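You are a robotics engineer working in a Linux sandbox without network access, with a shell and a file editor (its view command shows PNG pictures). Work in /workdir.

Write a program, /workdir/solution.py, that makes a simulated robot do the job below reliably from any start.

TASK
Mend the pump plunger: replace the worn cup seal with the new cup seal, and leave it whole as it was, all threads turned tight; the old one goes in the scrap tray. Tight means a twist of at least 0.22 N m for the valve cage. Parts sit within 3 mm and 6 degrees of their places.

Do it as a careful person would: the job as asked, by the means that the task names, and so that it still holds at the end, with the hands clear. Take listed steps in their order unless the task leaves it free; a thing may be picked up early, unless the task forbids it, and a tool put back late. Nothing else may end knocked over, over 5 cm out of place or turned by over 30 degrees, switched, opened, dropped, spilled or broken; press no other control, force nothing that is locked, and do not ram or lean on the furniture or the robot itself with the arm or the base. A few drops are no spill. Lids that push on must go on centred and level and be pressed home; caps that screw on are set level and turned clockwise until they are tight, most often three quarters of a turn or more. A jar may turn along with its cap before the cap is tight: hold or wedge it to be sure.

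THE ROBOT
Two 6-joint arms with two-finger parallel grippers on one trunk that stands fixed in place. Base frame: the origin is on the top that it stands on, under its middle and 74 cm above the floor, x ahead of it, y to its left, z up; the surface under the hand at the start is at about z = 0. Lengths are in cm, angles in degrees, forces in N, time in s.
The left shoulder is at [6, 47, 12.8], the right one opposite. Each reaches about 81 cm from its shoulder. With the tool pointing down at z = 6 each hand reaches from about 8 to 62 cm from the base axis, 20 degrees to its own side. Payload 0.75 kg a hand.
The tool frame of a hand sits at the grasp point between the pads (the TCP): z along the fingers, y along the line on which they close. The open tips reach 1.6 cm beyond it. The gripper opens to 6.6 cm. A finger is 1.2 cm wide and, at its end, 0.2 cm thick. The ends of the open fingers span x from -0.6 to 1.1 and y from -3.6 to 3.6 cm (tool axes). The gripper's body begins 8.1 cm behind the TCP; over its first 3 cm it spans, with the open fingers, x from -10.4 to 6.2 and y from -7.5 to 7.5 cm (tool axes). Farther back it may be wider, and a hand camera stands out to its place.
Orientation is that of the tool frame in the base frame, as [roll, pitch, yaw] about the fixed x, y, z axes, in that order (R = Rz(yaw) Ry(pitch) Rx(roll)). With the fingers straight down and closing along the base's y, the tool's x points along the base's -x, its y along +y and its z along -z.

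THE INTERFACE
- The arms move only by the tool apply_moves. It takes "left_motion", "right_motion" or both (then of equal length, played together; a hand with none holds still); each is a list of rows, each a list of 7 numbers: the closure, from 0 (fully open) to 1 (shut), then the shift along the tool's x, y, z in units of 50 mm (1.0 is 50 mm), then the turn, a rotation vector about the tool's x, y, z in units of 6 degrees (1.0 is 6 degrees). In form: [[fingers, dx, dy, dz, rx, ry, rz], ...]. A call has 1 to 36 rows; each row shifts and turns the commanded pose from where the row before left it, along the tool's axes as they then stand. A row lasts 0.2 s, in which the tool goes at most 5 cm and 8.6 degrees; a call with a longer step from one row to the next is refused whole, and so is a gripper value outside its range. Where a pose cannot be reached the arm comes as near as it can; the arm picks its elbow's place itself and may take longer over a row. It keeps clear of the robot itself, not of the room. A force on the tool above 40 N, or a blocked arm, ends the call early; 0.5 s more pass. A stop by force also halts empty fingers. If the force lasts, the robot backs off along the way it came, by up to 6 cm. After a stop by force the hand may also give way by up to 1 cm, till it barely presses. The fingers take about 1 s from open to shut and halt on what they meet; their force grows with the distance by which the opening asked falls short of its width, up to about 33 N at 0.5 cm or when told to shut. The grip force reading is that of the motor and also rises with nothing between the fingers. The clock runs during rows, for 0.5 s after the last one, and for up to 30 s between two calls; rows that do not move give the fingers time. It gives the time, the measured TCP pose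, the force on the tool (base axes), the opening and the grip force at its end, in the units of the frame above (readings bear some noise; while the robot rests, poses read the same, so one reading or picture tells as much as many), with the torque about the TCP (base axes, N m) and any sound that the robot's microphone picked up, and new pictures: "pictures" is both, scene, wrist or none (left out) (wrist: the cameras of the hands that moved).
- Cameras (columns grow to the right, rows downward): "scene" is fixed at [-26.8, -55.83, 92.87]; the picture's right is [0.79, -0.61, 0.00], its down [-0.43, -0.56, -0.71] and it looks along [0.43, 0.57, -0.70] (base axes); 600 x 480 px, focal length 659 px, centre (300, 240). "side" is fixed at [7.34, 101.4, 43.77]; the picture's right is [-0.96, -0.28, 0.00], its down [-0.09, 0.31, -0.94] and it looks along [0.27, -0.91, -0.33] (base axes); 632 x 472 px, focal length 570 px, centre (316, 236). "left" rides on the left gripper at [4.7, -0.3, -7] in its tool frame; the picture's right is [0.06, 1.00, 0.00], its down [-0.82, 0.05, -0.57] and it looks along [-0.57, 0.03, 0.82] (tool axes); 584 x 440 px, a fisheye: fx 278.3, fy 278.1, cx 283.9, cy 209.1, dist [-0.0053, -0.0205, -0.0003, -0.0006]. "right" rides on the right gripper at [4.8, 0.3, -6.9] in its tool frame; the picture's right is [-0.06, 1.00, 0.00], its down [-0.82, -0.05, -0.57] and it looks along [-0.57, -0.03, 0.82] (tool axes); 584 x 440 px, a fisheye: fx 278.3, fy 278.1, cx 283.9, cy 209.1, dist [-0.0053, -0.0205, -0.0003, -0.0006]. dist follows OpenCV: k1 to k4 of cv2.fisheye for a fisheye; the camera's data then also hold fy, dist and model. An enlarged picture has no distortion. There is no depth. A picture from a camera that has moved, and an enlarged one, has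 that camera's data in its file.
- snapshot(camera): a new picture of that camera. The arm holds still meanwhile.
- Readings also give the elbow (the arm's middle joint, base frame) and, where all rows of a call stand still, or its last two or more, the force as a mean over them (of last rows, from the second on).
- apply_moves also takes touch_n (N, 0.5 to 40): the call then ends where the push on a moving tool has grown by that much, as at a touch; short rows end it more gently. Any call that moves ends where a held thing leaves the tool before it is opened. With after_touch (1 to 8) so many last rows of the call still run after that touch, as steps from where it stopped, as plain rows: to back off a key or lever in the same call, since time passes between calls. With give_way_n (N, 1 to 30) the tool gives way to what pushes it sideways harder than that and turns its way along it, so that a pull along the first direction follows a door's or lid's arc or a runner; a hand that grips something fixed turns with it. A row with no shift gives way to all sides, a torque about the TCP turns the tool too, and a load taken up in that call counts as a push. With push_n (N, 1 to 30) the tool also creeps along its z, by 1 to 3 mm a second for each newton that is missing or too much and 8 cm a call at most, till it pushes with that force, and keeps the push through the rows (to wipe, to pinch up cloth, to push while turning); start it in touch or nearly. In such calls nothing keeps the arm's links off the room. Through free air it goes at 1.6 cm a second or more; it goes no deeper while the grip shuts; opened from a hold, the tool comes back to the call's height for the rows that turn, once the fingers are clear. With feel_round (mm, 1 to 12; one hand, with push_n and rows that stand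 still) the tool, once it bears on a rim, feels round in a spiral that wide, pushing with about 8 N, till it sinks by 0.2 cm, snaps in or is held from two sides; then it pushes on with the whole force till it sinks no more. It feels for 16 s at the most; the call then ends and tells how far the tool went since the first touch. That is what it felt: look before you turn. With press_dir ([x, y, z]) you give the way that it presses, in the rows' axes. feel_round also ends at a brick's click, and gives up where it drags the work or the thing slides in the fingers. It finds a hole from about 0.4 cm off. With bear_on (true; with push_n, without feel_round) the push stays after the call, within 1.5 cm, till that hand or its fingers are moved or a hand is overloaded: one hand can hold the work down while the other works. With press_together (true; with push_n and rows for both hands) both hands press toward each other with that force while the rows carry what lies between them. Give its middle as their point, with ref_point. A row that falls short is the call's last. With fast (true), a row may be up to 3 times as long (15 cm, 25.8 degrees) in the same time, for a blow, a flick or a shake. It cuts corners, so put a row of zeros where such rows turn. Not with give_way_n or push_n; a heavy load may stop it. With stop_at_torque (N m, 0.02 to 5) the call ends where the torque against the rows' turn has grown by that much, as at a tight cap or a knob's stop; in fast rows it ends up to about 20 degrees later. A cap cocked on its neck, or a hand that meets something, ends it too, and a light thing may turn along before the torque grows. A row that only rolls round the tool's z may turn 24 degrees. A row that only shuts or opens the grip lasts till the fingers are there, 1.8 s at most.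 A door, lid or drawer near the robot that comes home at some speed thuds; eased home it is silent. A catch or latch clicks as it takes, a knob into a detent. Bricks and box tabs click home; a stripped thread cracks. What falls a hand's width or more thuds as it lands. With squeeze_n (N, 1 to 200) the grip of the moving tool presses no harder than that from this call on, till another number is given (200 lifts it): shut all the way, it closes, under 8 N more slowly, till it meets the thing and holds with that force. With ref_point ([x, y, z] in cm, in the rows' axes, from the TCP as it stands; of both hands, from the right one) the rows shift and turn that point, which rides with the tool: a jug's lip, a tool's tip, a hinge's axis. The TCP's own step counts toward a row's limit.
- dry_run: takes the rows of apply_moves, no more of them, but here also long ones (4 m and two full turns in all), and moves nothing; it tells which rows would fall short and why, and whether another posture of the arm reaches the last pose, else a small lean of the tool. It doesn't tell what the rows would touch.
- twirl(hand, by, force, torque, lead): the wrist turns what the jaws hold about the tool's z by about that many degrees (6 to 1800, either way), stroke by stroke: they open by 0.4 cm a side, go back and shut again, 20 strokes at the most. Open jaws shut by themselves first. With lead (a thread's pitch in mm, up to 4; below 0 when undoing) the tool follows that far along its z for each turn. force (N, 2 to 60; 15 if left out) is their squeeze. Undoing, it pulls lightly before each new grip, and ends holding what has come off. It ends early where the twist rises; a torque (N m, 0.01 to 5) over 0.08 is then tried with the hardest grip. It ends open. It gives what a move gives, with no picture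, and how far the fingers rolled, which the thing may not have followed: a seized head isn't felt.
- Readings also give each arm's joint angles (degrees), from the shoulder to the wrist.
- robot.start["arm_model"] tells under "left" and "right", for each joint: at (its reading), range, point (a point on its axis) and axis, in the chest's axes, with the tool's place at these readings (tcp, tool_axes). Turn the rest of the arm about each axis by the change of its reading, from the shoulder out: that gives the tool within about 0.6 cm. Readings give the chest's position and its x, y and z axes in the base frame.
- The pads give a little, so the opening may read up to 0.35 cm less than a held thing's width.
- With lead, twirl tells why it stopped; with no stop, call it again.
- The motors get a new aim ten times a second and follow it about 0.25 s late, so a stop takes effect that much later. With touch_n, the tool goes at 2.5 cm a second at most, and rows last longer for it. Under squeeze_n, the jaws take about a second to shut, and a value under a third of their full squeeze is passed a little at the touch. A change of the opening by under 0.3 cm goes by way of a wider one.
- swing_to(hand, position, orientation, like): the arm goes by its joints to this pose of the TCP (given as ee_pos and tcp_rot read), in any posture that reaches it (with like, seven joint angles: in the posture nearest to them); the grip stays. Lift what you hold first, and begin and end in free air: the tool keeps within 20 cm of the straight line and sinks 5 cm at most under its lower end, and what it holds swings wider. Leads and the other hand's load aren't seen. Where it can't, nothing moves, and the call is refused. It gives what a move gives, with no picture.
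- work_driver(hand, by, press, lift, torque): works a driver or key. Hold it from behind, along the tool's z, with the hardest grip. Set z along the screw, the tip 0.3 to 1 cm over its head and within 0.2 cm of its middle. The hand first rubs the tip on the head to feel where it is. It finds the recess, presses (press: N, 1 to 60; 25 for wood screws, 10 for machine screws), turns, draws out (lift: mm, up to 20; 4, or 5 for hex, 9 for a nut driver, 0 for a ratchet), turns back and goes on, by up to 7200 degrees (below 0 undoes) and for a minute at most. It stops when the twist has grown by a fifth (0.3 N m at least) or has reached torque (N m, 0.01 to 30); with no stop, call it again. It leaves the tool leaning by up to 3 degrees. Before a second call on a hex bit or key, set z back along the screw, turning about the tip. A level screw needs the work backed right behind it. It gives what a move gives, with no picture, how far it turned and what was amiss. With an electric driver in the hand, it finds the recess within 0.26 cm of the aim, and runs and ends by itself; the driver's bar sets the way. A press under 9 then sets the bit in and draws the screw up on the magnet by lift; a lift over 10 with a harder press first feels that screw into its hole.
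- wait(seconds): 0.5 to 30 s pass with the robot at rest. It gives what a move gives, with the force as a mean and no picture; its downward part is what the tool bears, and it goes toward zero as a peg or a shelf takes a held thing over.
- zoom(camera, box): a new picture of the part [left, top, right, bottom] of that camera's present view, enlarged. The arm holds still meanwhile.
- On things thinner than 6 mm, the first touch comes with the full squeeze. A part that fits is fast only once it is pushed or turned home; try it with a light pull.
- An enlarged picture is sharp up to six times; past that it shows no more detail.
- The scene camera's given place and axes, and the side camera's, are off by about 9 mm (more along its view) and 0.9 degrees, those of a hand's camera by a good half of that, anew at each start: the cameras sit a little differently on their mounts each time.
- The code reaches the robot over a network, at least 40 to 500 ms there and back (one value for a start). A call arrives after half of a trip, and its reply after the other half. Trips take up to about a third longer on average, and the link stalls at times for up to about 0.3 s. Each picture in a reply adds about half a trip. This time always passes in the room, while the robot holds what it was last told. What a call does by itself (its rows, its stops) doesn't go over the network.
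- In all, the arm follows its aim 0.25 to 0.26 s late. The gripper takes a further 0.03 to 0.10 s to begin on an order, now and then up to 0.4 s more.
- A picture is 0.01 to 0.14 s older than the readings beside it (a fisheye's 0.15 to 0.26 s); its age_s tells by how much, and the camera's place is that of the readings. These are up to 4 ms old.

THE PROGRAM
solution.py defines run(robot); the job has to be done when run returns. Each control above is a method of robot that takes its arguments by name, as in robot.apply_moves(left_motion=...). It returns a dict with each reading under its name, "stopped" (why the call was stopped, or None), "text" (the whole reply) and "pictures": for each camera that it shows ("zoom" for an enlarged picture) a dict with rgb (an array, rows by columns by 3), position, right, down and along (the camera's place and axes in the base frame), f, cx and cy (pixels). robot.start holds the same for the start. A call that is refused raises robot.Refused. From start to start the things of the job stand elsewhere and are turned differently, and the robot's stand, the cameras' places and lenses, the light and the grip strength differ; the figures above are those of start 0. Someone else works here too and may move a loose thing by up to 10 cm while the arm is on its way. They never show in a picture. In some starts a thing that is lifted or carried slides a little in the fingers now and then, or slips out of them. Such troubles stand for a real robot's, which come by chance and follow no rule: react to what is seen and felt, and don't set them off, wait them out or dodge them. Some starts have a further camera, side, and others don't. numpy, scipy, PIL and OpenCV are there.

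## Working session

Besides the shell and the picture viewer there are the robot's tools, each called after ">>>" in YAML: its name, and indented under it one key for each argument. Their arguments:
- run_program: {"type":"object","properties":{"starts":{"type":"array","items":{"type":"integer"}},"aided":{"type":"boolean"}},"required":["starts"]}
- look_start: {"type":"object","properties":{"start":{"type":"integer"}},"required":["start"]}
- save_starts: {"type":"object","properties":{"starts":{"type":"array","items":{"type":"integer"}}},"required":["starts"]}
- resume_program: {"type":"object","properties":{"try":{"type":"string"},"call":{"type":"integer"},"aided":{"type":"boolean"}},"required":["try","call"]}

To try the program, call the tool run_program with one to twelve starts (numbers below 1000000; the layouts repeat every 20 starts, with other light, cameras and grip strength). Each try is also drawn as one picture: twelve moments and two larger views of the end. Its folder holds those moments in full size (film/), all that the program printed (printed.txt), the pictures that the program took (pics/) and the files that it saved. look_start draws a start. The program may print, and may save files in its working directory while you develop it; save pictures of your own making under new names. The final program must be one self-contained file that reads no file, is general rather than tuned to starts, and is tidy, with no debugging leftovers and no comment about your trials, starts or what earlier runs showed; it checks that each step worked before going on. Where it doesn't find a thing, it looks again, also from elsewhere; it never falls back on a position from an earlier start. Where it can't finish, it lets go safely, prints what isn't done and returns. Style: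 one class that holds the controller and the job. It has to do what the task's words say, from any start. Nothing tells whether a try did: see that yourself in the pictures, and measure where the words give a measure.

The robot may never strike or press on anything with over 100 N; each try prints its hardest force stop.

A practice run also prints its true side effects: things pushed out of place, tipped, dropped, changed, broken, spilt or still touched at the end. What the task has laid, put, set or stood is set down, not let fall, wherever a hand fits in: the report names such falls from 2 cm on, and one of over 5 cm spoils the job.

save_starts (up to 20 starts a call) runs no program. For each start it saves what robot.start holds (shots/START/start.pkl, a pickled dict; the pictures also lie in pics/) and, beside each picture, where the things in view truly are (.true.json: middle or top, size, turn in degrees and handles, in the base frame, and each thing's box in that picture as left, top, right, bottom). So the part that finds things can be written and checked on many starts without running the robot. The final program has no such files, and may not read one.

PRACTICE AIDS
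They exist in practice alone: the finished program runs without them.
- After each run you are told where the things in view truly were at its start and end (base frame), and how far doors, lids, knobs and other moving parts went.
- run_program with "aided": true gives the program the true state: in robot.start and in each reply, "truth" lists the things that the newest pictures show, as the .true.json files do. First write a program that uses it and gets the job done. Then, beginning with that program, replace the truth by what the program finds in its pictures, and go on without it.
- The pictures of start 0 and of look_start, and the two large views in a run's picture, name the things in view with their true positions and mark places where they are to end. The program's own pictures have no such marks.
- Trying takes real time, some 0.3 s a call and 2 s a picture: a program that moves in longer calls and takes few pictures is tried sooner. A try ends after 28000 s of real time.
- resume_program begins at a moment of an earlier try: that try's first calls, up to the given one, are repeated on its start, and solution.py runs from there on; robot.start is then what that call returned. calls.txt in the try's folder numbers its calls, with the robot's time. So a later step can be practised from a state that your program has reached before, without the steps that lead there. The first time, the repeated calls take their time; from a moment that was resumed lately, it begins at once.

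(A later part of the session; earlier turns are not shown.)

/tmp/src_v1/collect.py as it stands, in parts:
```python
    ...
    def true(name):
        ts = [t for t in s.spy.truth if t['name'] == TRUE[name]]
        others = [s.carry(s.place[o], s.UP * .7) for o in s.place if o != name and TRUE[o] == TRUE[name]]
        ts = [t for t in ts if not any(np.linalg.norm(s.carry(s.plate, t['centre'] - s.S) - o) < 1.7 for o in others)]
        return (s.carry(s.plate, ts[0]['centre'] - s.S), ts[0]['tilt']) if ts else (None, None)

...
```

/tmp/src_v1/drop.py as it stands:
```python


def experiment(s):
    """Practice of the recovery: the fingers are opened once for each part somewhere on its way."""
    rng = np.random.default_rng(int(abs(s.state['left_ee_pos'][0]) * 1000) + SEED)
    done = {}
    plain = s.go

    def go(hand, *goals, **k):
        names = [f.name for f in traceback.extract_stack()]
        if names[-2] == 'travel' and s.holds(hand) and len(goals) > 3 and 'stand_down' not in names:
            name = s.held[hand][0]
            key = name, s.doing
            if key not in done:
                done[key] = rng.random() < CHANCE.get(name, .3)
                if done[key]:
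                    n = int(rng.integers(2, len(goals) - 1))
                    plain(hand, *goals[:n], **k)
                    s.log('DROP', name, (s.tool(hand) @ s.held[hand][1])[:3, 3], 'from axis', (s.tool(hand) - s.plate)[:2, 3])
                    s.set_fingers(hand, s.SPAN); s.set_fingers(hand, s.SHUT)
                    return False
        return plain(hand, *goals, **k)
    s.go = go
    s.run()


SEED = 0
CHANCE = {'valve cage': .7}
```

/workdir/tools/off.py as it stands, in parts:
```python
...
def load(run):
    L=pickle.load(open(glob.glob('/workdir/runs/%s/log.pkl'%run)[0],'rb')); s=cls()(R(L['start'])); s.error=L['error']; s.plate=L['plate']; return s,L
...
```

```bash
cd /workdir; cat src/e_room.py src/f_handle.py
```

```text
    # ---- room to move: obstacles are posts of x, y and height ----

    def carve(self, view):
        """Lowers the skyline to what a camera saw the table through."""
        table = cv2.morphologyEx(1 - self.coloured(view, "grey", "brown", "black"), cv2.MORPH_OPEN, np.ones((3, 3)))
        _, labels, stats, _ = cv2.connectedComponentsWithStats(table, connectivity=4)
        table = cv2.morphologyEx(table & (stats[labels, cv2.CC_STAT_AREA] > 4000), cv2.MORPH_CLOSE, np.ones((17, 17)))
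        for level in (0, 3, 6, 9, 13, 17, 22):
            self.skyline[(self.seen_through(view, table, self.grid(level)) > .5) & (self.skyline > level)] = level

    def obstacles(self, but=None):
        fixtures = self.grid(0)
        fixtures[..., 2] = cv2.morphologyEx(self.skyline, cv2.MORPH_OPEN, np.ones((3, 3)))
        plunger = np.vstack([self.plate_outline()[::2, :3], self.circle(3.5, 2.4, 24), self.circle(1, self.STEM_TOP, 8)])
        rim = self.polygon(self.CORNERS * (self.TRAY - [.2, .2, 0]), 20)[:, :3]
        trunk = self.circle(4.5, self.TALLEST, 28)
        posts = [fixtures[fixtures[..., 2] > 0], trunk, self.carry(self.plate, plunger), self.carry(self.tray, rim)]
        return np.vstack(posts + [self.hull(name, pose) for name, pose in self.place.items() if name != but])

    def free_spots(self, *hands):
        """A choice of places on the table with room for a part and within these hands' reach, the handiest first."""
        spots = self.grid(0).reshape(-1, 3)
        spots = spots[(spots[:, 0] > 8) & (np.abs(spots[:, 1]) < 40)]
        for hand in hands:
            spots = spots[np.abs(self.distance(hand, spots) - 39.5) < 16.5]
        posts = self.obstacles()
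        room = (cdist(spots[:, :2], posts[:, :2]) - np.interp(posts[:, 2], *self.BULK)).min(1)
        room[(np.abs(self.carry(np.linalg.inv(self.tray), spots)) < self.TRAY).all(1)] = -9
        far = np.linalg.norm(spots - self.plate[:3, 3], axis=1) + .5 * np.maximum(self.distance(hands[0], spots), 42)
        return spots[np.argsort(far - 8 * np.minimum(room, 3))[:450:15]]

    def finger_points(self):
        return np.array([[x + lean * back, side * (self.SPAN / 2 + thick * (.2 + .48 * back)), self.TIP - back]
                         for back in range(9) for x, lean in ((-.15, -.33), (.9, .2)) for side in (1, -1) for thick in (0, 1)])

    @staticmethod
    def body_points():
        body = [[x, y, z] for x in np.linspace(-10.4, 6.2, 13) for y in np.linspace(-7.5, 7.5, 11) for z in (-7.8, -14, -21)
                if (abs(y) < 3.1) + (abs(x) < 4) > (z < -15)]
        return np.array(body + [[x, y, -6] for x in (4.5, 6) for y in (-1.5, 0, 1.5)])

    def headroom(self, tool):
        """The height of the gripper's body above the table."""
        return self.carry(tool, self.body_points())[:, 2].min()

    def clearance(self, tool, posts):
        """How near the open gripper comes to the posts as it comes down to this pose; little if it grazes the table."""
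        points = self.carry(tool, np.vstack([self.finger_points(), self.body_points()]))
        posts = posts[((posts > points.min(0) - 2) & (posts < points.max(0) + 2))[:, :2].all(1)]
        over = np.maximum(points[:, 2:] - posts[:, 2], 0)
        return np.hypot(cdist(points[:, :2], posts[:, :2]), over).min(initial=3 * self.headroom(tool))

    def travel(self, hand, goal):
        """Moves, by the lowest arc that clears everything on the way, to a pose or to clear air above it."""
        start, posts = self.tool(hand), self.obstacles()
        path = np.array([start] + self.line(hand, start, goal, 2.0))
        points = np.vstack([self.finger_points(), self.body_points()] + [self.hull(*self.held[hand]) for _ in self.held.keys() & {hand}])
        heights = []
        for pose in path:
            placed = self.carry(pose, points)
            over, post = np.nonzero(cdist(placed[:, :2], posts[:, :2]) < 2)
            heights.append(pose[2, 3] + (np.r_[posts[post, 2] - placed[over, 2], -placed[:, 2]] + 1.5).max())
        heights = np.maximum(maximum_filter(heights, 3), path[:, 2, 3])
        for _ in range(len(path) ** 2):
            heights[1:-1] = np.maximum(heights[1:-1], (heights[:-2] + heights[2:]) / 2)
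        path[:, 2, 3] = heights
        return self.go(hand, *path[int(heights[0] < start[2, 3] + .3):], pace=3.0)

    def hover(self, hand, position, twist=0.0):
        return self.travel(hand, self.in_reach(hand, self.downward(hand, position, twist)))

    def own_side(self, hand, position):
        """A position given for the left hand, mirrored for the right."""
        return np.multiply(position, [1, np.sign(self.shoulder(hand)[1]), 1])

    def withdraw(self, hand):
        if not any(self.hover(hand, self.own_side(hand, [22, 33, 33])) for _ in range(3)):
            raise RuntimeError(f"the {hand} arm is held up")

    def use(self, hand):
        """Gives the middle of the table to this hand."""
        if self.working == self.other(hand):
            self.withdraw(self.working)
        self.working = hand

    # ---- searching ----

    def search(self, spot, hands, what):
        """Looks from one place after another until spot(hand) finds the thing."""
        for x, y, twist in ((20, 18, 0), (24, 4, 0), (33, 20, 0), (22, 14, 100), (22, 14, -100), (16, 34, 0), (30, 38, 0), (6, 22, 0)):
            for hand in hands:
                self.use(hand)
                self.hover(hand, self.own_side(hand, [x, y, 31]), twist)
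                if spot(hand):
                    return
        raise RuntimeError(f"the {what} is nowhere to be seen")

    def calibrate_hand(self, hand):
        """Views the fingertips and the base plate in several postures; gives wide views taken on the way."""
        views = [self.look(hand)]
        self.search(lambda _: self.sight_fingers(hand) and self.spot_plate(self.look(hand)), [hand], "plunger's base plate")
        views.append(self.look(hand))
        above = self.plate[:3, 3] - 3 * self.outward(hand, self.plate[:3, 3])
        for height, twist in ((30, 0), (23, 110), (None, -110)):
            if height:
                self.go(hand, self.downward(hand, above + height * self.UP))
            self.roll(hand, twist - self.twist(hand, self.tool(hand)))
            views.append(self.look(hand))
            self.spot_plate(views[-1])
        self.roll(hand, 110)
        self.set_fingers(hand, 4.6)
        self.sight_fingers(hand)
        self.set_fingers(hand, self.SPAN)
        return views

    def survey(self):
        """Calibrates both arms and finds the plunger, its worn seal, the tray, the new seal and the free room."""
        for hand in self.HANDS:
            self.withdraw(hand)
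        views = [view for hand in self.HANDS[::-1] for view in self.calibrate_hand(hand)]
        views, blue = [self.posed(view) for view in views], np.zeros(2)
        for view in views:
            self.carve(view)
            toward = self.unit((view["pose"] - self.plate)[:3, 3] * [1, 1, 0])
            walls = self.plate[:3, 3] + 2.5 * toward + np.outer(np.add(self.SEATS[:3:2], .6), self.UP)
            blue += self.seen_through(view, self.coloured(view, "blue"), walls[None])[0]
        lower, upper = ("worn seal", "sound seal")[::1 if blue[0] <= blue[1] else -1]
        self.seat = dict(zip((lower, "spacer", upper, "pressure ring", self.CAGE), self.SEATS))
        self.place = {name: self.nudged(self.plate, seat * self.UP) for name, seat in self.seat.items()}
        hands = [self.working, self.other(self.working)]
        if not any(self.spot_tray(view) for view in views):
            self.search(lambda hand: self.spot_tray(self.look(hand)), hands, "scrap tray")
        self.search(lambda hand: self.spot_part(hand, "new seal"), hands, "new seal")

    def look_down_stem(self, name):
        """Whether a part sits on the stem, and if so how high."""
        hand = self.nearest(self.plate[:3, 3])
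        self.use(hand)
        if name == self.CAGE:
            top, rises = self.CAGE_TOP + self.THREAD, (0, self.THREAD)
        else:
            top, rises = self.STEM_TOP + 1, np.arange(0, self.STEM_TOP - .5 - self.seat[name], 1.2)
        self.hover(hand, self.plate[:3, 3] + (top + 3) * self.UP)
        return self.check_part(hand, name, *[self.nudged(self.plate, (self.seat[name] + rise) * self.UP, spin * self.UP)
                                             for rise in rises for spin in self.spins(name)])

    def find(self, name):
        """Finds a part around where it was last seen, else anywhere on the table."""
        last = self.place[name][:3, 3]
        if self.off_axis(last) < 6 and self.look_down_stem(name):
            return
        hand = self.working if self.distance(self.working, last) < 56 else self.nearest(last)
        self.use(hand)
        self.hover(hand, np.r_[last[:2], 22] - 6 * self.outward(hand, last))
        if not self.spot_part(hand, name):
            self.search(lambda looking: self.spot_part(looking, name), [hand, self.other(hand)], name)

    # ---- choosing poses ----

    def at_ease(self, hand, pose):
        """Whether the arm takes this pose, and one a little above it, well within its joints' ranges."""
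        low, high = self.arms[hand]["range"].T
        low = np.maximum(low, np.radians([-180, -180, 26, -100, 15, -180]))
        for goal in (pose, self.nudged(pose, 3.5 * self.UP)):
            angles = self.inverse(hand, goal)
            if np.abs(self.gap(goal, self.forward(hand, angles)[0])).max() > .02 or min(*(angles - low), *(high - angles)) < .12:
                return False
        return True

    def choose(self, options, but=None, least=.3):
        """Of hands with poses, the first that is at ease with room to spare, else the one with the most room, else None."""
        posts, best = self.obstacles(but), None
        for hand, pose in options:
            room = self.clearance(pose, posts)
            if room > least and self.at_ease(hand, pose):
                best, least = (hand, pose), room + .2
                if room > 1.3:
                    break
        return best

    def footing(self, name, hold):
        """How a held part can rest: the number of steps from upright, and the table's frame in the tool's."""
        axis, middle = hold[:3, 2], self.middle(name, hold)
        hinge = self.unit(np.cross(self.UP, axis) + [0, 1e-6, 0])
        for steps, tilt in enumerate((0, 180, 88) if name == "worn seal" else (0, 88, 180)):
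            up = self.turn(np.radians(tilt) * hinge) @ axis
            across = self.unit(np.cross([0, 1, 0], up))
            table = self.pose(middle + ((self.hull(name, hold) - middle) @ up).min() * up, np.column_stack([across, np.cross(up, across), up]))
            if self.headroom(np.linalg.inv(table)) > .45:
                break
        return steps, table

    def grasps(self, hands, name, pose):
        """Hands with poses from which to grip a part that lies loose at this pose, the most wanted first.

        A part that is not upright is taken with a lean, so that the opposite lean rights it."""
        part, floor, options = self.PARTS[name], self.hull(name, pose)[:, 2].min(), []
        level = np.arctan2(pose[2, 1], pose[2, 0]) * (abs(pose[2, 2]) < .996)
        for angle in range(-180, 180, 5):
            pads = part["tips"] + .7 if abs(angle) < 20 else part["waist"] if abs(angle) < 110 else .55
            tool = self.pose(pads * self.UP, self.turn([0, np.radians(180 + angle), 0])) @ self.pose([-self.PAD, 0, .7 - self.TIP])
            steps, table = self.footing(name, np.linalg.inv(tool))
            for spin in level + np.radians(range(0, 360, 60 if name == self.CAGE else 15)):
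                grasp = pose @ self.pose(axes=self.turn(spin * self.UP)) @ tool
                if abs(grasp[2, 1]) < .45 and grasp[2, 2] < -.4:
                    grasp[2, 3] += max(floor + .3 - self.carry(grasp, self.finger_points())[:, 2].min(), 0)
                    spare = min(self.headroom(grasp), self.headroom(np.linalg.inv(table)), 3)
                    cost = 300 * steps - 20 * spare + 90 * np.hypot(*table[:2, 2]) + 300 * grasp[2, 1] ** 2
                    options += [(cost + 10 * order + abs(self.twist(hand, grasp)) / 20, hand, grasp) for order, hand in enumerate(hands)]
        return [option[1:] for option in sorted(options, key=lambda option: option[0])]

    def resting(self, hand, position, twist=0.0):
        """The tool's pose in which the held part rests at a position."""
        tool = np.linalg.inv(self.footing(*self.held[hand])[1])
        jaw, wanted = tool[:3, 1], self.downward(hand, position, twist)[:3, 1]
        return self.pose(position, self.turn(np.arctan2(np.cross(jaw, wanted)[2], jaw @ wanted) * self.UP)) @ tool

    def setting(self, hand, spots):
        """The pose that sets the held part on one of these spots, if need be with room for the grip that rights it."""
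        name, hold = self.held[hand]
        poses = [self.resting(hand, spot, twist) for spot in spots for twist in sorted(range(-150, 151, 15), key=abs)]
        chosen = None
        if self.footing(name, hold)[0] and len(spots) > 1:
            regrips = [np.linalg.inv(poses[0]) @ grasp for _, grasp in self.grasps([hand], name, poses[0] @ hold)[:4]]
            chosen = self.choose((hand, pose) for pose in poses if self.choose([(hand, pose)], least=1)
                                 and self.choose([(hand, pose @ regrip) for regrip in regrips], least=1.3))
        chosen = chosen or self.choose((hand, pose) for pose in poses)
        if not chosen:
            raise RuntimeError(f"there is no room to set the {name} down")
        return chosen[1]

    # ---- handling ----

    def sink(self, hand, goal, step=1.3):
        """Lowers the tool straight to a pose in short steps; False if something holds it up."""
        drop = (self.tool(hand) - goal)[2, 3]
        for left in np.linspace(drop, 0, int(max(drop, 0) / step) + 2)[1:]:
            stop = self.nudged(goal, left * self.UP)
            if not self.go(hand, stop, pace=.5) or (self.tool(hand) - stop)[2, 3] > .55:
                return False
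        return True

    def rise(self, hand, pose, height):
        """Lifts the tool straight above a pose until it and its load are clear of this height."""
        lowest = self.carry(pose, self.hull(*self.held[hand]) if hand in self.held else self.finger_points())[:, 2].min()
        return self.go(hand, self.nudged(pose, max(height + 1.5 - lowest, .5) * self.UP), pace=.6 if hand in self.held else 1.5)

    def shut(self, hand, name):
        """Shuts the fingers on a part; whether they found its width."""
        self.set_fingers(hand, self.SHUT)
        self.state = self.robot.wait(seconds=.5)
        return self.PARTS[name]["width"] - .35 < self.state[hand + "_opening"] < 2 * self.size(name)[0] + .3

    def lift(self, hand, name, grasp):
        """Takes up the gripped part, which the jaws have centred between them."""
        pose = self.place.pop(name)
        self.held[hand] = name, np.linalg.inv(self.tool(hand)) @ pose
        self.held[hand][1][1, 3] = 0
        self.rise(hand, grasp, self.STEM_TOP if self.on_stem(pose) else self.hull(name, pose)[:, 2].min())

    def release(self, hand):
        """Opens the fingers, notes where the part was left and gives its name."""
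        name, hold = self.held.pop(hand)
        self.place[name] = self.tool(hand) @ hold
        self.set_fingers(hand, self.SPAN)
        return name

    def top(self, name):
        """The height to clear above a part, and above the stem if it sits there."""
        return max(self.hull(name, self.place[name])[:, 2].max(), self.STEM_TOP * self.on_stem(self.place[name]))

    def grip_at(self, hand, name, grasp):
        """Goes down round a part, grips it and lifts it; False if the fingers did not find it."""
        if self.sink(hand, self.nudged(grasp, .5 * self.UP), 2):
            self.settle(hand, grasp, along=.15)
            if self.shut(hand, name):
                self.lift(hand, name, grasp)
                return True
            self.set_fingers(hand, self.SPAN)
        self.rise(hand, grasp, self.top(name))
        return False

    def pick_loose(self, name, hands):
        chosen = self.choose(self.grasps(hands, name, self.place[name]), name)
        if not chosen:
            raise RuntimeError(f"there is no room for a hand at the {name}")
        hand, grasp = chosen
        self.use(hand)
        above = (self.top(name) + 1.5 + self.TIP - grasp[2, 3]) * self.UP
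        self.travel(hand, self.nudged(grasp, above))
        self.sink(hand, self.nudged(grasp, above), 2.5)
        if not self.check_part(hand, name, self.place[name]):
            return False
        grasp = min((pose for _, pose in self.grasps([hand], name, self.place[name])), key=lambda pose: np.linalg.norm(self.gap(pose, grasp)[3:]))
        self.settle(hand, self.nudged(grasp, above - .7 * self.UP), .35, 1)
        return self.grip_at(hand, name, grasp)

    def pick_off_stem(self, name):
        if not self.look_down_stem(name):
            return False
        hand, height = self.working, (self.place[name] - self.plate)[2, 3]
        if name == self.CAGE:
            return self.unscrew(hand)
        self.place[name] = self.nudged(self.plate, (self.seat[name] if height < self.seat[name] + .9 else height) * self.UP)
        middle = self.carry(self.place[name], (self.PARTS[name]["tips"] + self.TIP) * self.UP)
        return self.grip_at(hand, name, self.downward(hand, middle) @ self.pose([-self.PAD, 0, 0]))

    def leave(self, hand, pose):
        """Lets go of the part, looks that it stays and draws the hand off it."""
        name = self.release(hand)
        stayed = self.check_part(hand, name, self.place[name])
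        self.rise(hand, pose, self.top(name))
        if not stayed:
            self.find(name)

    def set_down(self, hand, spots):
        """Sets the held part down on the first of these spots that has room."""
        goal = self.setting(hand, spots)
        if not self.travel(hand, self.nudged(goal, 2 * self.UP)):
            return
        self.sink(hand, self.nudged(goal, 1.5 * self.UP), 2.5)
        spot = (goal @ self.footing(*self.held[hand])[1])[:3, 3]
        if not self.check_hold(hand):
            return
        goal = self.resting(hand, spot, self.twist(hand, self.pose(spot, goal[:3, :3])))
        self.sink(hand, self.nudged(goal, .4 * self.UP))
        for depth in (.3, .8, 1.3):
            if not self.go(hand, self.nudged(goal, -depth * self.UP), pace=.4) or (self.tool(hand) - goal)[2, 3] > .2 - depth:
                break
        self.leave(hand, goal)

    def scrap(self, hand):
        """Lays the held part in the tray, after a fresh look for it."""
        self.hover(hand, self.tray[:3, 3] + 17 * self.UP)
        if self.holds(hand):
            if not self.spot_tray(self.look(hand), .5):
                self.search(lambda _: self.spot_tray(self.look(hand), .55), [hand], "scrap tray")
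            self.set_down(hand, [self.tray[:3, 3] + self.TRAY_FLOOR * self.UP])

    def wiggle(self, hand):
        """Feels round in a small spiral, keeping up the push that the tool has."""
        aim, turns = self.aim[hand], np.linspace(0, 3, 25)
        return self.send(hand, [self.nudged(aim, .2 * turn * np.array([np.cos(2 * np.pi * turn), np.sin(2 * np.pi * turn), 0]))
                                for turn in turns] + [aim])

    def slide_on(self, hand):
        """Slides the held part down the stem as far as it goes."""
        name, foot = self.held[hand][0], self.plate[:3, 3]
        seat = self.seat[name] + (self.THREAD - .1 if name == self.CAGE else .15)
        if not (self.travel(hand, self.resting(hand, foot + (self.STEM_TOP + 1.5) * self.UP)) and self.check_hold(hand)):
            return
        goal = self.resting(hand, foot + seat * self.UP)
        self.settle(hand, self.resting(hand, foot + (self.STEM_TOP + .3) * self.UP), .07, .3)
        if not self.sink(hand, goal) and self.holds(hand):
            self.wiggle(hand)
            self.sink(hand, goal)
        if self.holds(hand) and (self.tool(hand) - goal)[2, 3] > 1:
            self.rise(hand, goal, self.STEM_TOP)
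        elif self.holds(hand):
            self.leave(hand, goal)
```

```bash
cd /workdir; cat src/g_job.py src/dev.py src/drop.py src/full.py; cat tools/ed.py
```

```text
    # ---- the cage's thread ----

    def take_hex(self, hand, about):
        """Grips the cage on the stem by the flats that need a twist within 30 degrees of this one."""
        cage = self.place[self.CAGE]
        top = self.plate[:3, 3] + (self.CAGE_TOP + np.clip(self.cage_rise(), 0, self.THREAD)) * self.UP
        twist = (self.twist(hand, cage) - about + 30) % 60 + about - 30
        self.roll(hand, twist - self.twist(hand, self.tool(hand)))
        grasp = self.downward(hand, top, twist)
        if (self.tool(hand) - grasp)[2, 3] > 1 and not self.sink(hand, self.nudged(grasp, .5 * self.UP), 2):
            return False
        self.settle(hand, grasp, .15, .25)
        return self.shut(hand, self.CAGE)

    def cage_rise(self):
        return (self.place[self.CAGE] - self.plate)[2, 3] - self.seat[self.CAGE]

    def stroke(self, hand, end, press=0.0, **options):
        """Turns the gripped cage along its thread until the wrist has this twist; False if it stopped before."""
        start = self.twist(hand, self.tool(hand))
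        whole = self.roll(hand, end - start, (end - start) / 360 * self.PITCH - press, **options)
        turned = self.twist(hand, self.tool(hand)) - start
        self.place[self.CAGE] = self.nudged(self.place[self.CAGE], turned / 360 * self.PITCH * self.UP, np.radians(turned) * self.UP)
        return whole

    def comes_free(self, hand):
        """Pulls lightly; whether the gripped thing came along."""
        before, aim = self.tool(hand), self.aim[hand]
        self.go(hand, self.nudged(before, .8 * self.UP), pace=.4)
        free = (self.tool(hand) - before)[2, 3] > .2
        if not free:
            self.send(hand, [aim, aim])
        return free

    def unscrew(self, hand):
        """Turns the cage off its thread and lifts it; False if it did not come."""
        for _ in range(8):
            if not self.take_hex(hand, -130):
                break
            self.stroke(hand, 150)
            if self.cage_rise() > self.THREAD - .15 and self.comes_free(hand):
                top = np.r_[self.plate[:2, 3], self.tool(hand)[2, 3]]
                self.place[self.CAGE][2, 3] = top[2] - self.size(self.CAGE)[1]
                self.lift(hand, self.CAGE, self.downward(hand, top, 150))
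                return True
            self.set_fingers(hand, 4.6)
        self.quit_cage(hand)
        return False

    def quit_cage(self, hand):
        self.set_fingers(hand, self.SPAN)
        self.rise(hand, self.tool(hand), self.CAGE_TOP + self.THREAD)

    def pull_tight(self, hand):
        """Leans on the stopped cage by small turns until the wrist feels it tight."""
        for _ in range(8):
            self.stroke(hand, self.twist(hand, self.tool(hand)) - 2)
            self.state = self.robot.wait(seconds=.6)
            if abs(self.state[hand + "_moment"][2]) > self.TIGHT:
                return True
        return False

    def screw_on(self):
        """Turns the cage down its thread; whether it ends tight and seated."""
        if not self.look_down_stem(self.CAGE):
            return False
        hand, tight = self.working, False
        for _ in range(9):
            if not self.take_hex(hand, 130):
                break
            tight = not self.stroke(hand, -140, .1, pace=12, stop_at_torque=.3) and self.pull_tight(hand)
            if tight:
                break
            self.set_fingers(hand, 4.6)
        self.quit_cage(hand)
        return self.look_down_stem(self.CAGE) and tight and self.cage_rise() < .3

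    # ---- the job ----

    def arrived(self, name, target):
        pose = self.place[name]
        if target == "tray":
            return self.in_tray(name)
        if target == "table":
            return pose[2, 2] > .95 and self.off_axis(pose[:3, 3]) > 9 and not self.in_tray(name)
        return self.on_stem(pose) and (pose - self.plate)[2, 3] < self.seat[name] + self.THREAD * (name == self.CAGE) + .6

    def move(self, name, target):
        """Brings a part to the table, the tray or the stem, by way of the table if it has to change hands or grip."""
        self.doing, fell_in = f"moving the {name} to the {target}", False
        for _ in range(24):
            hand = self.working
            taker = self.nearest((self.tray if target == "tray" else self.plate)[:3, 3])
            if hand not in self.held:
                hands, pose = [taker, self.other(taker)], self.place[name]
                # What fell into the tray was not laid there, so that step is done again wherever a hand fits in.
                if self.arrived(name, target) and not (fell_in and self.choose(self.grasps(hands, name, pose), name)):
                    return
                fell_in = False
                if not (self.pick_off_stem(name) if self.on_stem(pose) else self.pick_loose(name, hands)):
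                    self.find(name)
            elif not self.check_hold(hand):
                print(f"The {name} slipped out of the fingers.")
                self.find(self.release(hand))
                fell_in = self.in_tray(name)
            elif hand == taker and target == "tray" and abs(self.held[hand][1][2, 2]) > .9:
                self.scrap(hand)
            elif hand == taker and target == "stem" and self.held[hand][1][2, 2] < -np.cos(np.radians(10)):
                self.slide_on(hand)
            else:
                self.set_down(hand, self.free_spots(hand, taker))
        raise RuntimeError("too many attempts failed")

    def mend(self):
        self.survey()
        above = [name for name, seat in self.seat.items() if seat > self.seat["worn seal"]]
        for name in above[::-1]:
            self.move(name, "table")
        self.seat["new seal"] = self.seat["worn seal"]
        self.move("worn seal", "tray")
        for name in ["new seal"] + above:
            self.move(name, "stem")
        for _ in range(2):
            self.doing = "tightening the valve cage"
            if self.screw_on():
                return
            self.move(self.CAGE, "table")
            self.move(self.CAGE, "stem")
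        if not self.screw_on():
            raise RuntimeError("the valve cage does not screw down tight")

    def stand_down(self):
        """Sets down whatever is held and takes the hands clear."""
        for hand in self.HANDS:
            try:
                if self.holds(hand):
                    self.set_down(hand, self.free_spots(hand))
                self.set_fingers(hand, self.SPAN)
                self.withdraw(hand)
            except (RuntimeError, self.robot.Refused) as trouble:
                print(f"The {hand} hand could not be cleared: {trouble}.")

    def run(self):
        try:
            self.mend()
            print("The plunger is whole and tight with its new seal; the worn one lies in the scrap tray.")
        except (RuntimeError, self.robot.Refused) as trouble:
            print(f"The plunger is not mended. Stopped while {self.doing}: {trouble}.")
        self.stand_down()


import pickle, time, sys, traceback
np.set_printoptions(precision=2, suppress=True, linewidth=220)
TRUE = {'valve cage': 'valve cage', 'pressure ring': 'pressure ring', 'sound seal': 'cup seal', 'new seal': 'cup seal', 'spacer': 'seal spacer', 'worn seal': 'worn cup seal'}
STATE = ('aim', 'grip', 'error', 'mount', 'wood', 'sightings', 'skyline', 'plate', 'tray', 'seat', 'place', 'held', 'working', 'doing', 'arms')
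RESUME = None


class Spy:
    def __init__(s, robot, dev):
        s.r = robot; s.d = dev; s.start = robot.start; s.Refused = robot.Refused; s.n = 0; s.truth = robot.start.get('truth')
    def __getattr__(s, name):
        f = getattr(s.r, name)
        def call(**k):
            r = f(**k); s.n += 1
            if 'truth' in r and r.get('pictures'): s.truth = r['truth']
            s.d.calls.append((s.n, name, k, {a: b for a, b in r.items() if a != 'pictures'}, dict(s.d.aim)))
            if name in ('apply_moves', 'twirl', 'swing_to'):
                h = k.get('hand') or ('left' if 'left_motion' in k else 'right')
                old = s.d.state; s.d.state = r; T = s.d.tool(h); e = s.d.gap(s.d.aim[h], s.d.read(h)); s.d.state = old
                s.d.log('.', h[0], 'n%d' % len(k.get(h + '_motion', [])), 't%.0f' % r['time'], T[:3, 3], 'tilt', np.degrees(T[:2, 2]).round(1), 'lag', e[:3], 'F', r[h + '_wrist_force'], 'Mz', r[h + '_moment'][2], 'op', r[h + '_opening'], r[h + '_grip_force'], 'j6', r[h + '_joint angles'][6], ('STOP ' + r['stopped'][:70]) if r['stopped'] else '',
                        *['TEXT ' + l[:90] for l in r['text'].split('\n') if l and not l.startswith(('left', 'right', 'time', 'chest', 'stop'))])
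            return r
        return call


class Dev(PlungerRepair):
    def __init__(s, robot):
        s.out = open('log.txt', 'w'); s.calls = []; s.views = []; s.states = []; s.spy = Spy(robot, s); s.shares = []; s.depth = 0
        if RESUME: s.spy.start = pickle.load(open('/workdir/runs/%s/log.pkl' % RESUME[0], 'rb'))['start']
        super().__init__(s.spy)
        if RESUME: s.restore(*RESUME); return
        s.S = np.array([t for t in s.spy.truth if t['name'] == 'valve cage'][0]['centre']) * [1, 1, 0] if s.spy.truth else None
    def log(s, *a):
        print(' '.join(' '.join(['#%d' % s.spy.n, '>' * s.depth] + [str(x) for x in a]).replace('[ ', '[').split()), file=s.out, flush=True)
    def view(s, hand, picture):
        v = super().view(hand, picture); v['n'] = s.spy.n
        s.views.append(dict({k: x for k, x in v.items() if k not in ('image', 'rgb', 'tones', 'material')}, truth=s.spy.truth, by=[f.name for f in traceback.extract_stack()[-9:-1]]))
        return v
    def fit(s, *a, **k):
        r = super().fit(*a, **k); s.shares.append(r[2]); return r
    def best(s):
        t = 'share %.2f/%d' % (max(s.shares, default=0), len(s.shares)); s.shares = []; return t
    def record(s, hand, view, angles, pose, information):
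        g = s.gap(pose, s.plate if angles is not None else np.eye(4))
        super().record(hand, view, angles, pose, information)
        e = s.error[hand]
        s.log('SIGHT', 'plate' if angles is not None else 'fingers', hand, 'innov', g[:3], np.degrees(g[3:]), s.best(), '| q', np.degrees(e[:6]), 'cam', e[8:11], np.degrees(e[11:14]), 'plate', s.plate[:3, 3] if s.plate is not None else '')
    def fit_part(s, view, name, *a, **k):
        s.shares = []; r = score, p = super().fit_part(view, name, *a, **k)
        ts = [t for t in s.spy.truth or [] if t['name'] == TRUE[name]]
        tr = ['| true %s tilt %d' % (s.carry(s.plate, t['centre'] - s.S), t['tilt']) for t in ts]
        if score < .45: s.log('FIT', name, 'NONE score %.2f' % score, s.best(), *tr); return r
        c = s.carry(p, s.UP * s.size(name)[1] / 2); h = np.linalg.inv(view['tool']) @ p
        if ts:
            t = min(ts, key=lambda t: np.linalg.norm(s.carry(s.plate, t['centre'] - s.S) - c)); e = c - s.carry(s.plate, t['centre'] - s.S)
            tr = ['| err', e, 'true tilt', t['tilt'], 'BAD' * bool(np.abs(e).max() > .7)]
        s.log('FIT', name, p[:3, 3], 'tilt %.0f' % np.degrees(np.arccos(min(p[2, 2], 1))), 'in tool', h[:3, 3], np.degrees(h[:2, 2]).round(), 'score %.2f' % score, s.best(), *tr)
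        return r
    def choose(s, options, *a, **k):
        r = super().choose(options, *a, **k)
        if a: s.log('GRASP', r and (r[0], r[1][:3, 3], 'lean', np.degrees(np.arcsin(r[1][2, :2])).round(), 'twist %.0f room %.1f' % (s.twist(*r), s.clearance(r[1], s.obstacles(a[0])))))
        return r
    def save(s):
        pickle.dump(dict(calls=s.calls, views=s.views, start=s.spy.start, error=s.error, plate=s.plate, wood=s.wood, states=s.states), open('log.pkl', 'wb'))
    def restore(s, run, n):
        L = pickle.load(open('/workdir/runs/%s/log.pkl' % run, 'rb'))
        s.__dict__.update(pickle.loads([x for x in L['states'] if x[0] <= n][-1][2]))
        s.aim = [c for c in L['calls'] if c[0] == n][0][4]; s.spy.start = L['start']; s.spy.n = n
        s.state = [c[3] for c in L['calls'] if c[0] <= n and 'left_ee_pos' in c[3]][-1]
        if s.state['stopped']: s.aim[s.working] = s.read(s.working)
        if L['start'].get('truth'): s.S = np.array([t for t in L['start']['truth'] if t['name'] == 'valve cage'][0]['centre']) * [1, 1, 0]


def traced(name):
    def method(s, *a, **k):
        short = lambda x: x[:3, 3] if getattr(x, 'shape', 0) == (4, 4) else x if isinstance(x, (str, int, float, bool, np.bool_)) else [short(y) for y in x] if isinstance(x, tuple) else ''
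        s.states.append((s.spy.n, name, pickle.dumps({k: getattr(s, k) for k in STATE})))
        s.log(name.upper(), *map(short, a)); s.depth += 1
        try: r = getattr(PlungerRepair, name)(s, *a, **k)
        finally: s.depth -= 1
        if r is not None and r is not True and r is not np.True_: s.log('=', name, short(r))
        if name == 'spot_tray' and r: s.log('TRAY', s.tray[:3, 3], [s.carry(s.plate, t['top'] - s.S) for t in s.spy.truth or [] if t['name'] == 'scrap'])
        if name == 'pull_tight': s.log('TORQUE', s.state[s.working + '_moment'])
        return r
    setattr(Dev, name, method)


for name in 'move survey calibrate_hand search find spot_part spot_tray spot_plate look_down_stem pick_loose pick_off_stem grip_at leave set_down scrap wiggle slide_on unscrew screw_on pull_tight stand_down release setting'.split():
    traced(name)


def run(robot):
    d = Dev(robot)
    try:
        experiment(d)
    except Exception:
        d.log(traceback.format_exc()); print(traceback.format_exc()[-700:])
    finally:
        d.save()


def experiment(s):
    """Practice of the recovery: the fingers are opened for some parts somewhere on their way."""
    rng = np.random.default_rng(int(abs(s.state['left_ee_pos'][0]) * 1000) + SEED)
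    done = {}
    plain = s.go

    def go(hand, *goals, **k):
        names = [f.name for f in traceback.extract_stack()]
        if names[-2] == 'travel' and s.holds(hand) and len(goals) > 3 and 'stand_down' not in names:
            name = s.held[hand][0]
            key = name, s.doing
            if key not in done:
                done[key] = rng.random() < CHANCE.get(name, .3)
                if done[key]:
                    high = [i for i in range(1, len(goals) - 1) if (goals[i] @ s.held[hand][1])[2, 3] > 8] or [2]
                    n = int(rng.choice(high))
                    plain(hand, *goals[:n], **k)
                    s.log('DROP', name, (s.tool(hand) @ s.held[hand][1] - s.plate)[:3, 3])
                    s.grip[hand] = 0.0
                    plain(hand, *goals[n:n + 2], **k)
                    s.set_fingers(hand, s.SHUT); s.state = s.robot.wait(seconds=1)
                    return False
        return plain(hand, *goals, **k)
    s.go = go
    s.run()


SEED = 0
CHANCE = {'valve cage': .45, 'spacer': .45, 'worn seal': .4}


def experiment(s):
    s.run()
def sub(p,a,b):
    p='/workdir/src/'+p; t=open(p).read(); assert t.count(a)==1,(p,a,t.count(a)); open(p,'w').write(t.replace(a,b))
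def cut(p,a,b,new):
    p='/workdir/src/'+p; t=open(p).read(); i=t.index(a); j=t.index(b,i) if b else len(t); open(p,'w').write(t[:i]+new+t[j:])
```

```bash
cd /workdir; cat /tmp/b10.py | head -60; cat tools/sum.sh tools/lg.sh; cat tools/pics.py; python3 - <<'E'
import json,glob,pickle,numpy as np
for s in range(20):
    f=glob.glob(f'shots/{s}/pics/*scene.true.json')[0]
    T=json.load(open(f)); T=T if isinstance(T,list) else T.get('things',T)
    out=[]
    for t in T:
        if t['name'] in('valve cage','scrap'):
            p=np.array(t.get('centre',t.get('top')))
            out.append('%s %s L%.0f R%.0f'%(t['name'],p[:2].round(),np.hypot(p[0]-6,p[1]-47),np.hypot(p[0]-6,p[1]+47)))
    print(s,*out)
print(pickle.load(open('shots/0/start.pkl','rb'))['arm_model']['left']['range'])
E
```

```text
# dry planning on the fallen parts of run 012
import sys,time; sys.path.insert(0,'/workdir/tools')
from off import *
seen=set()
for run,k,name,c,tilt,tried,t,eye in pickle.load(open('/tmp/b4_all.pkl','rb')):
    if (run,name) in seen or tilt<8 or 'ring' in name and tilt>170: continue
    seen.add((run,name)); s,L=load(run); state(s,L,k); s.held={}
    if s.skyline.shape[0]<80: s.skyline=np.pad(s.skyline,((8,0),(0,0)),constant_values=27)
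    s.place[name]=tried[0][1]; taker=s.nearest(s.plate[:3,3]); out=[]; t=time.time()
    for step in range(5):
        p=s.place[name]; ch=s.choose(s.grasps([taker,s.other(taker)],name,p),name)
        if not ch: out.append('NO ROOM'); break
        h,g=ch; room=s.clearance(g,s.obstacles(name)); del s.place[name]; s.held[h]=name,np.linalg.inv(g)@p; hold=s.held[h][1]
        lean=lambda g:np.degrees(np.arcsin(g[2,0]))
        out.append('%s pick %.0f r%.1f'%(h[0],lean(g),min(room,9)))
        if hold[2,2]<-.985 or name=='worn seal' and abs(hold[2,2])>.9: break
        try: q=s.setting(h,s.free_spots(h,taker)[:600:15])
        except RuntimeError as e: out.append('NO SET'); break
        s.place[name]=q@hold; s.held={}; out.append('set %.0f -> %.0f'%(lean(q),np.degrees(np.arccos(np.clip(s.place[name][2,2],-1,1)))))
    print(run[9:],name[:8],tilt,(c-s.plate[:3,3]).round(),' | '.join(out),'%.0fs'%(time.time()-t),flush=True)
#!/bin/sh
# usage: sum.sh RUN from to : the log without the single moves
/workdir/tools/lg.sh $1 ${2:-0} ${3:-99999} | grep -v '> \. [lr] n.*j6 [-0-9.]*$\|^#[0-9]* \. [lr] n.*j6 [-0-9.]*$' | sed 's/ in tool \[[^]]*\] \[[^]]*\]//; s/ lag .*j6 [-0-9.]*//' | cut -c1-${4:-170}
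#!/bin/sh
# usage: lg.sh RUN [from to]
awk -F'[# ]' -v a=${2:-0} -v b=${3:-99999} '/^#/{n=$2} n>=a && n<=b' /workdir/runs/$1/log.txt
import sys; sys.path.insert(0,'/workdir/tools')
from off import *
import cv2
ims=[]
for a in sys.argv[1:]:
    run,ks=a.split(':'); s,L=load2(run)
    for k in ks.split(','):
        v=min(L['views'],key=lambda v:abs(v['n']-int(k.rstrip('m')))); w=see(s,v)
        ims.append((PAL[w['material']] if k[-1]=='m' else w['rgb'],'%s %d'%(run,v['n'])))
sheet(ims,'/tmp/a.png',4,400,310)
0 valve cage [30.  5.] L49 R57 scrap [ 19. -12.] L60 R38
1 valve cage [20.  5.] L44 R54 scrap [ 27. -21.] L71 R33
2 valve cage [26.  5.] L46 R56 scrap [ 16. -20.] L68 R29
3 valve cage [30.  5.] L49 R57 scrap [ 26. -19.] L69 R34
4 valve cage [30. 10.] L44 R62 scrap [ 33. -16.] L68 R41
5 valve cage [30. -5.] L57 R49 scrap [ 41. -22.] L77 R43
6 valve cage [16. -5.] L53 R43 scrap [  6. -25.] L72 R22
7 valve cage [30. 10.] L44 R62 scrap [42. -9.] L67 R52
8 valve cage [26. -5.] L56 R46 scrap [ 32. -23.] L74 R35
9 valve cage [20.  0.] L49 R49 scrap [ 12. -20.] L67 R27
10 valve cage [26.  5.] L46 R56 scrap [ 26. -19.] L69 R34
11 valve cage [20. -5.] L54 R44 scrap [ 27. -23.] L73 R32
12 valve cage [20. 10.] L40 R59 scrap [32. -9.] L61 R46
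13 valve cage [30. -5.] L57 R49 scrap [ 43. -13.] L71 R50
14 valve cage [20.  0.] L49 R49 scrap [ 14. -18.] L65 R31
15 valve cage [26.  0.] L51 R51 scrap [ 36. -21.] L75 R40
16 valve cage [26.  5.] L46 R56 scrap [ 26. -20.] L70 R33
17 valve cage [30.  5.] L49 R57 scrap [ 30. -20.] L72 R36
18 valve cage [30. 10.] L44 R62 scrap [ 23. -16.] L65 R36
19 valve cage [20.  5.] L44 R54 scrap [ 13. -11.] L59 R36
[[-175.0, 175.0], [-104.0, 70.0], [0.0, 0.0], [2.0, 178.0], [-175.0, 175.0], [-105.0, 126.0], [-175.0, 175.0]]
```

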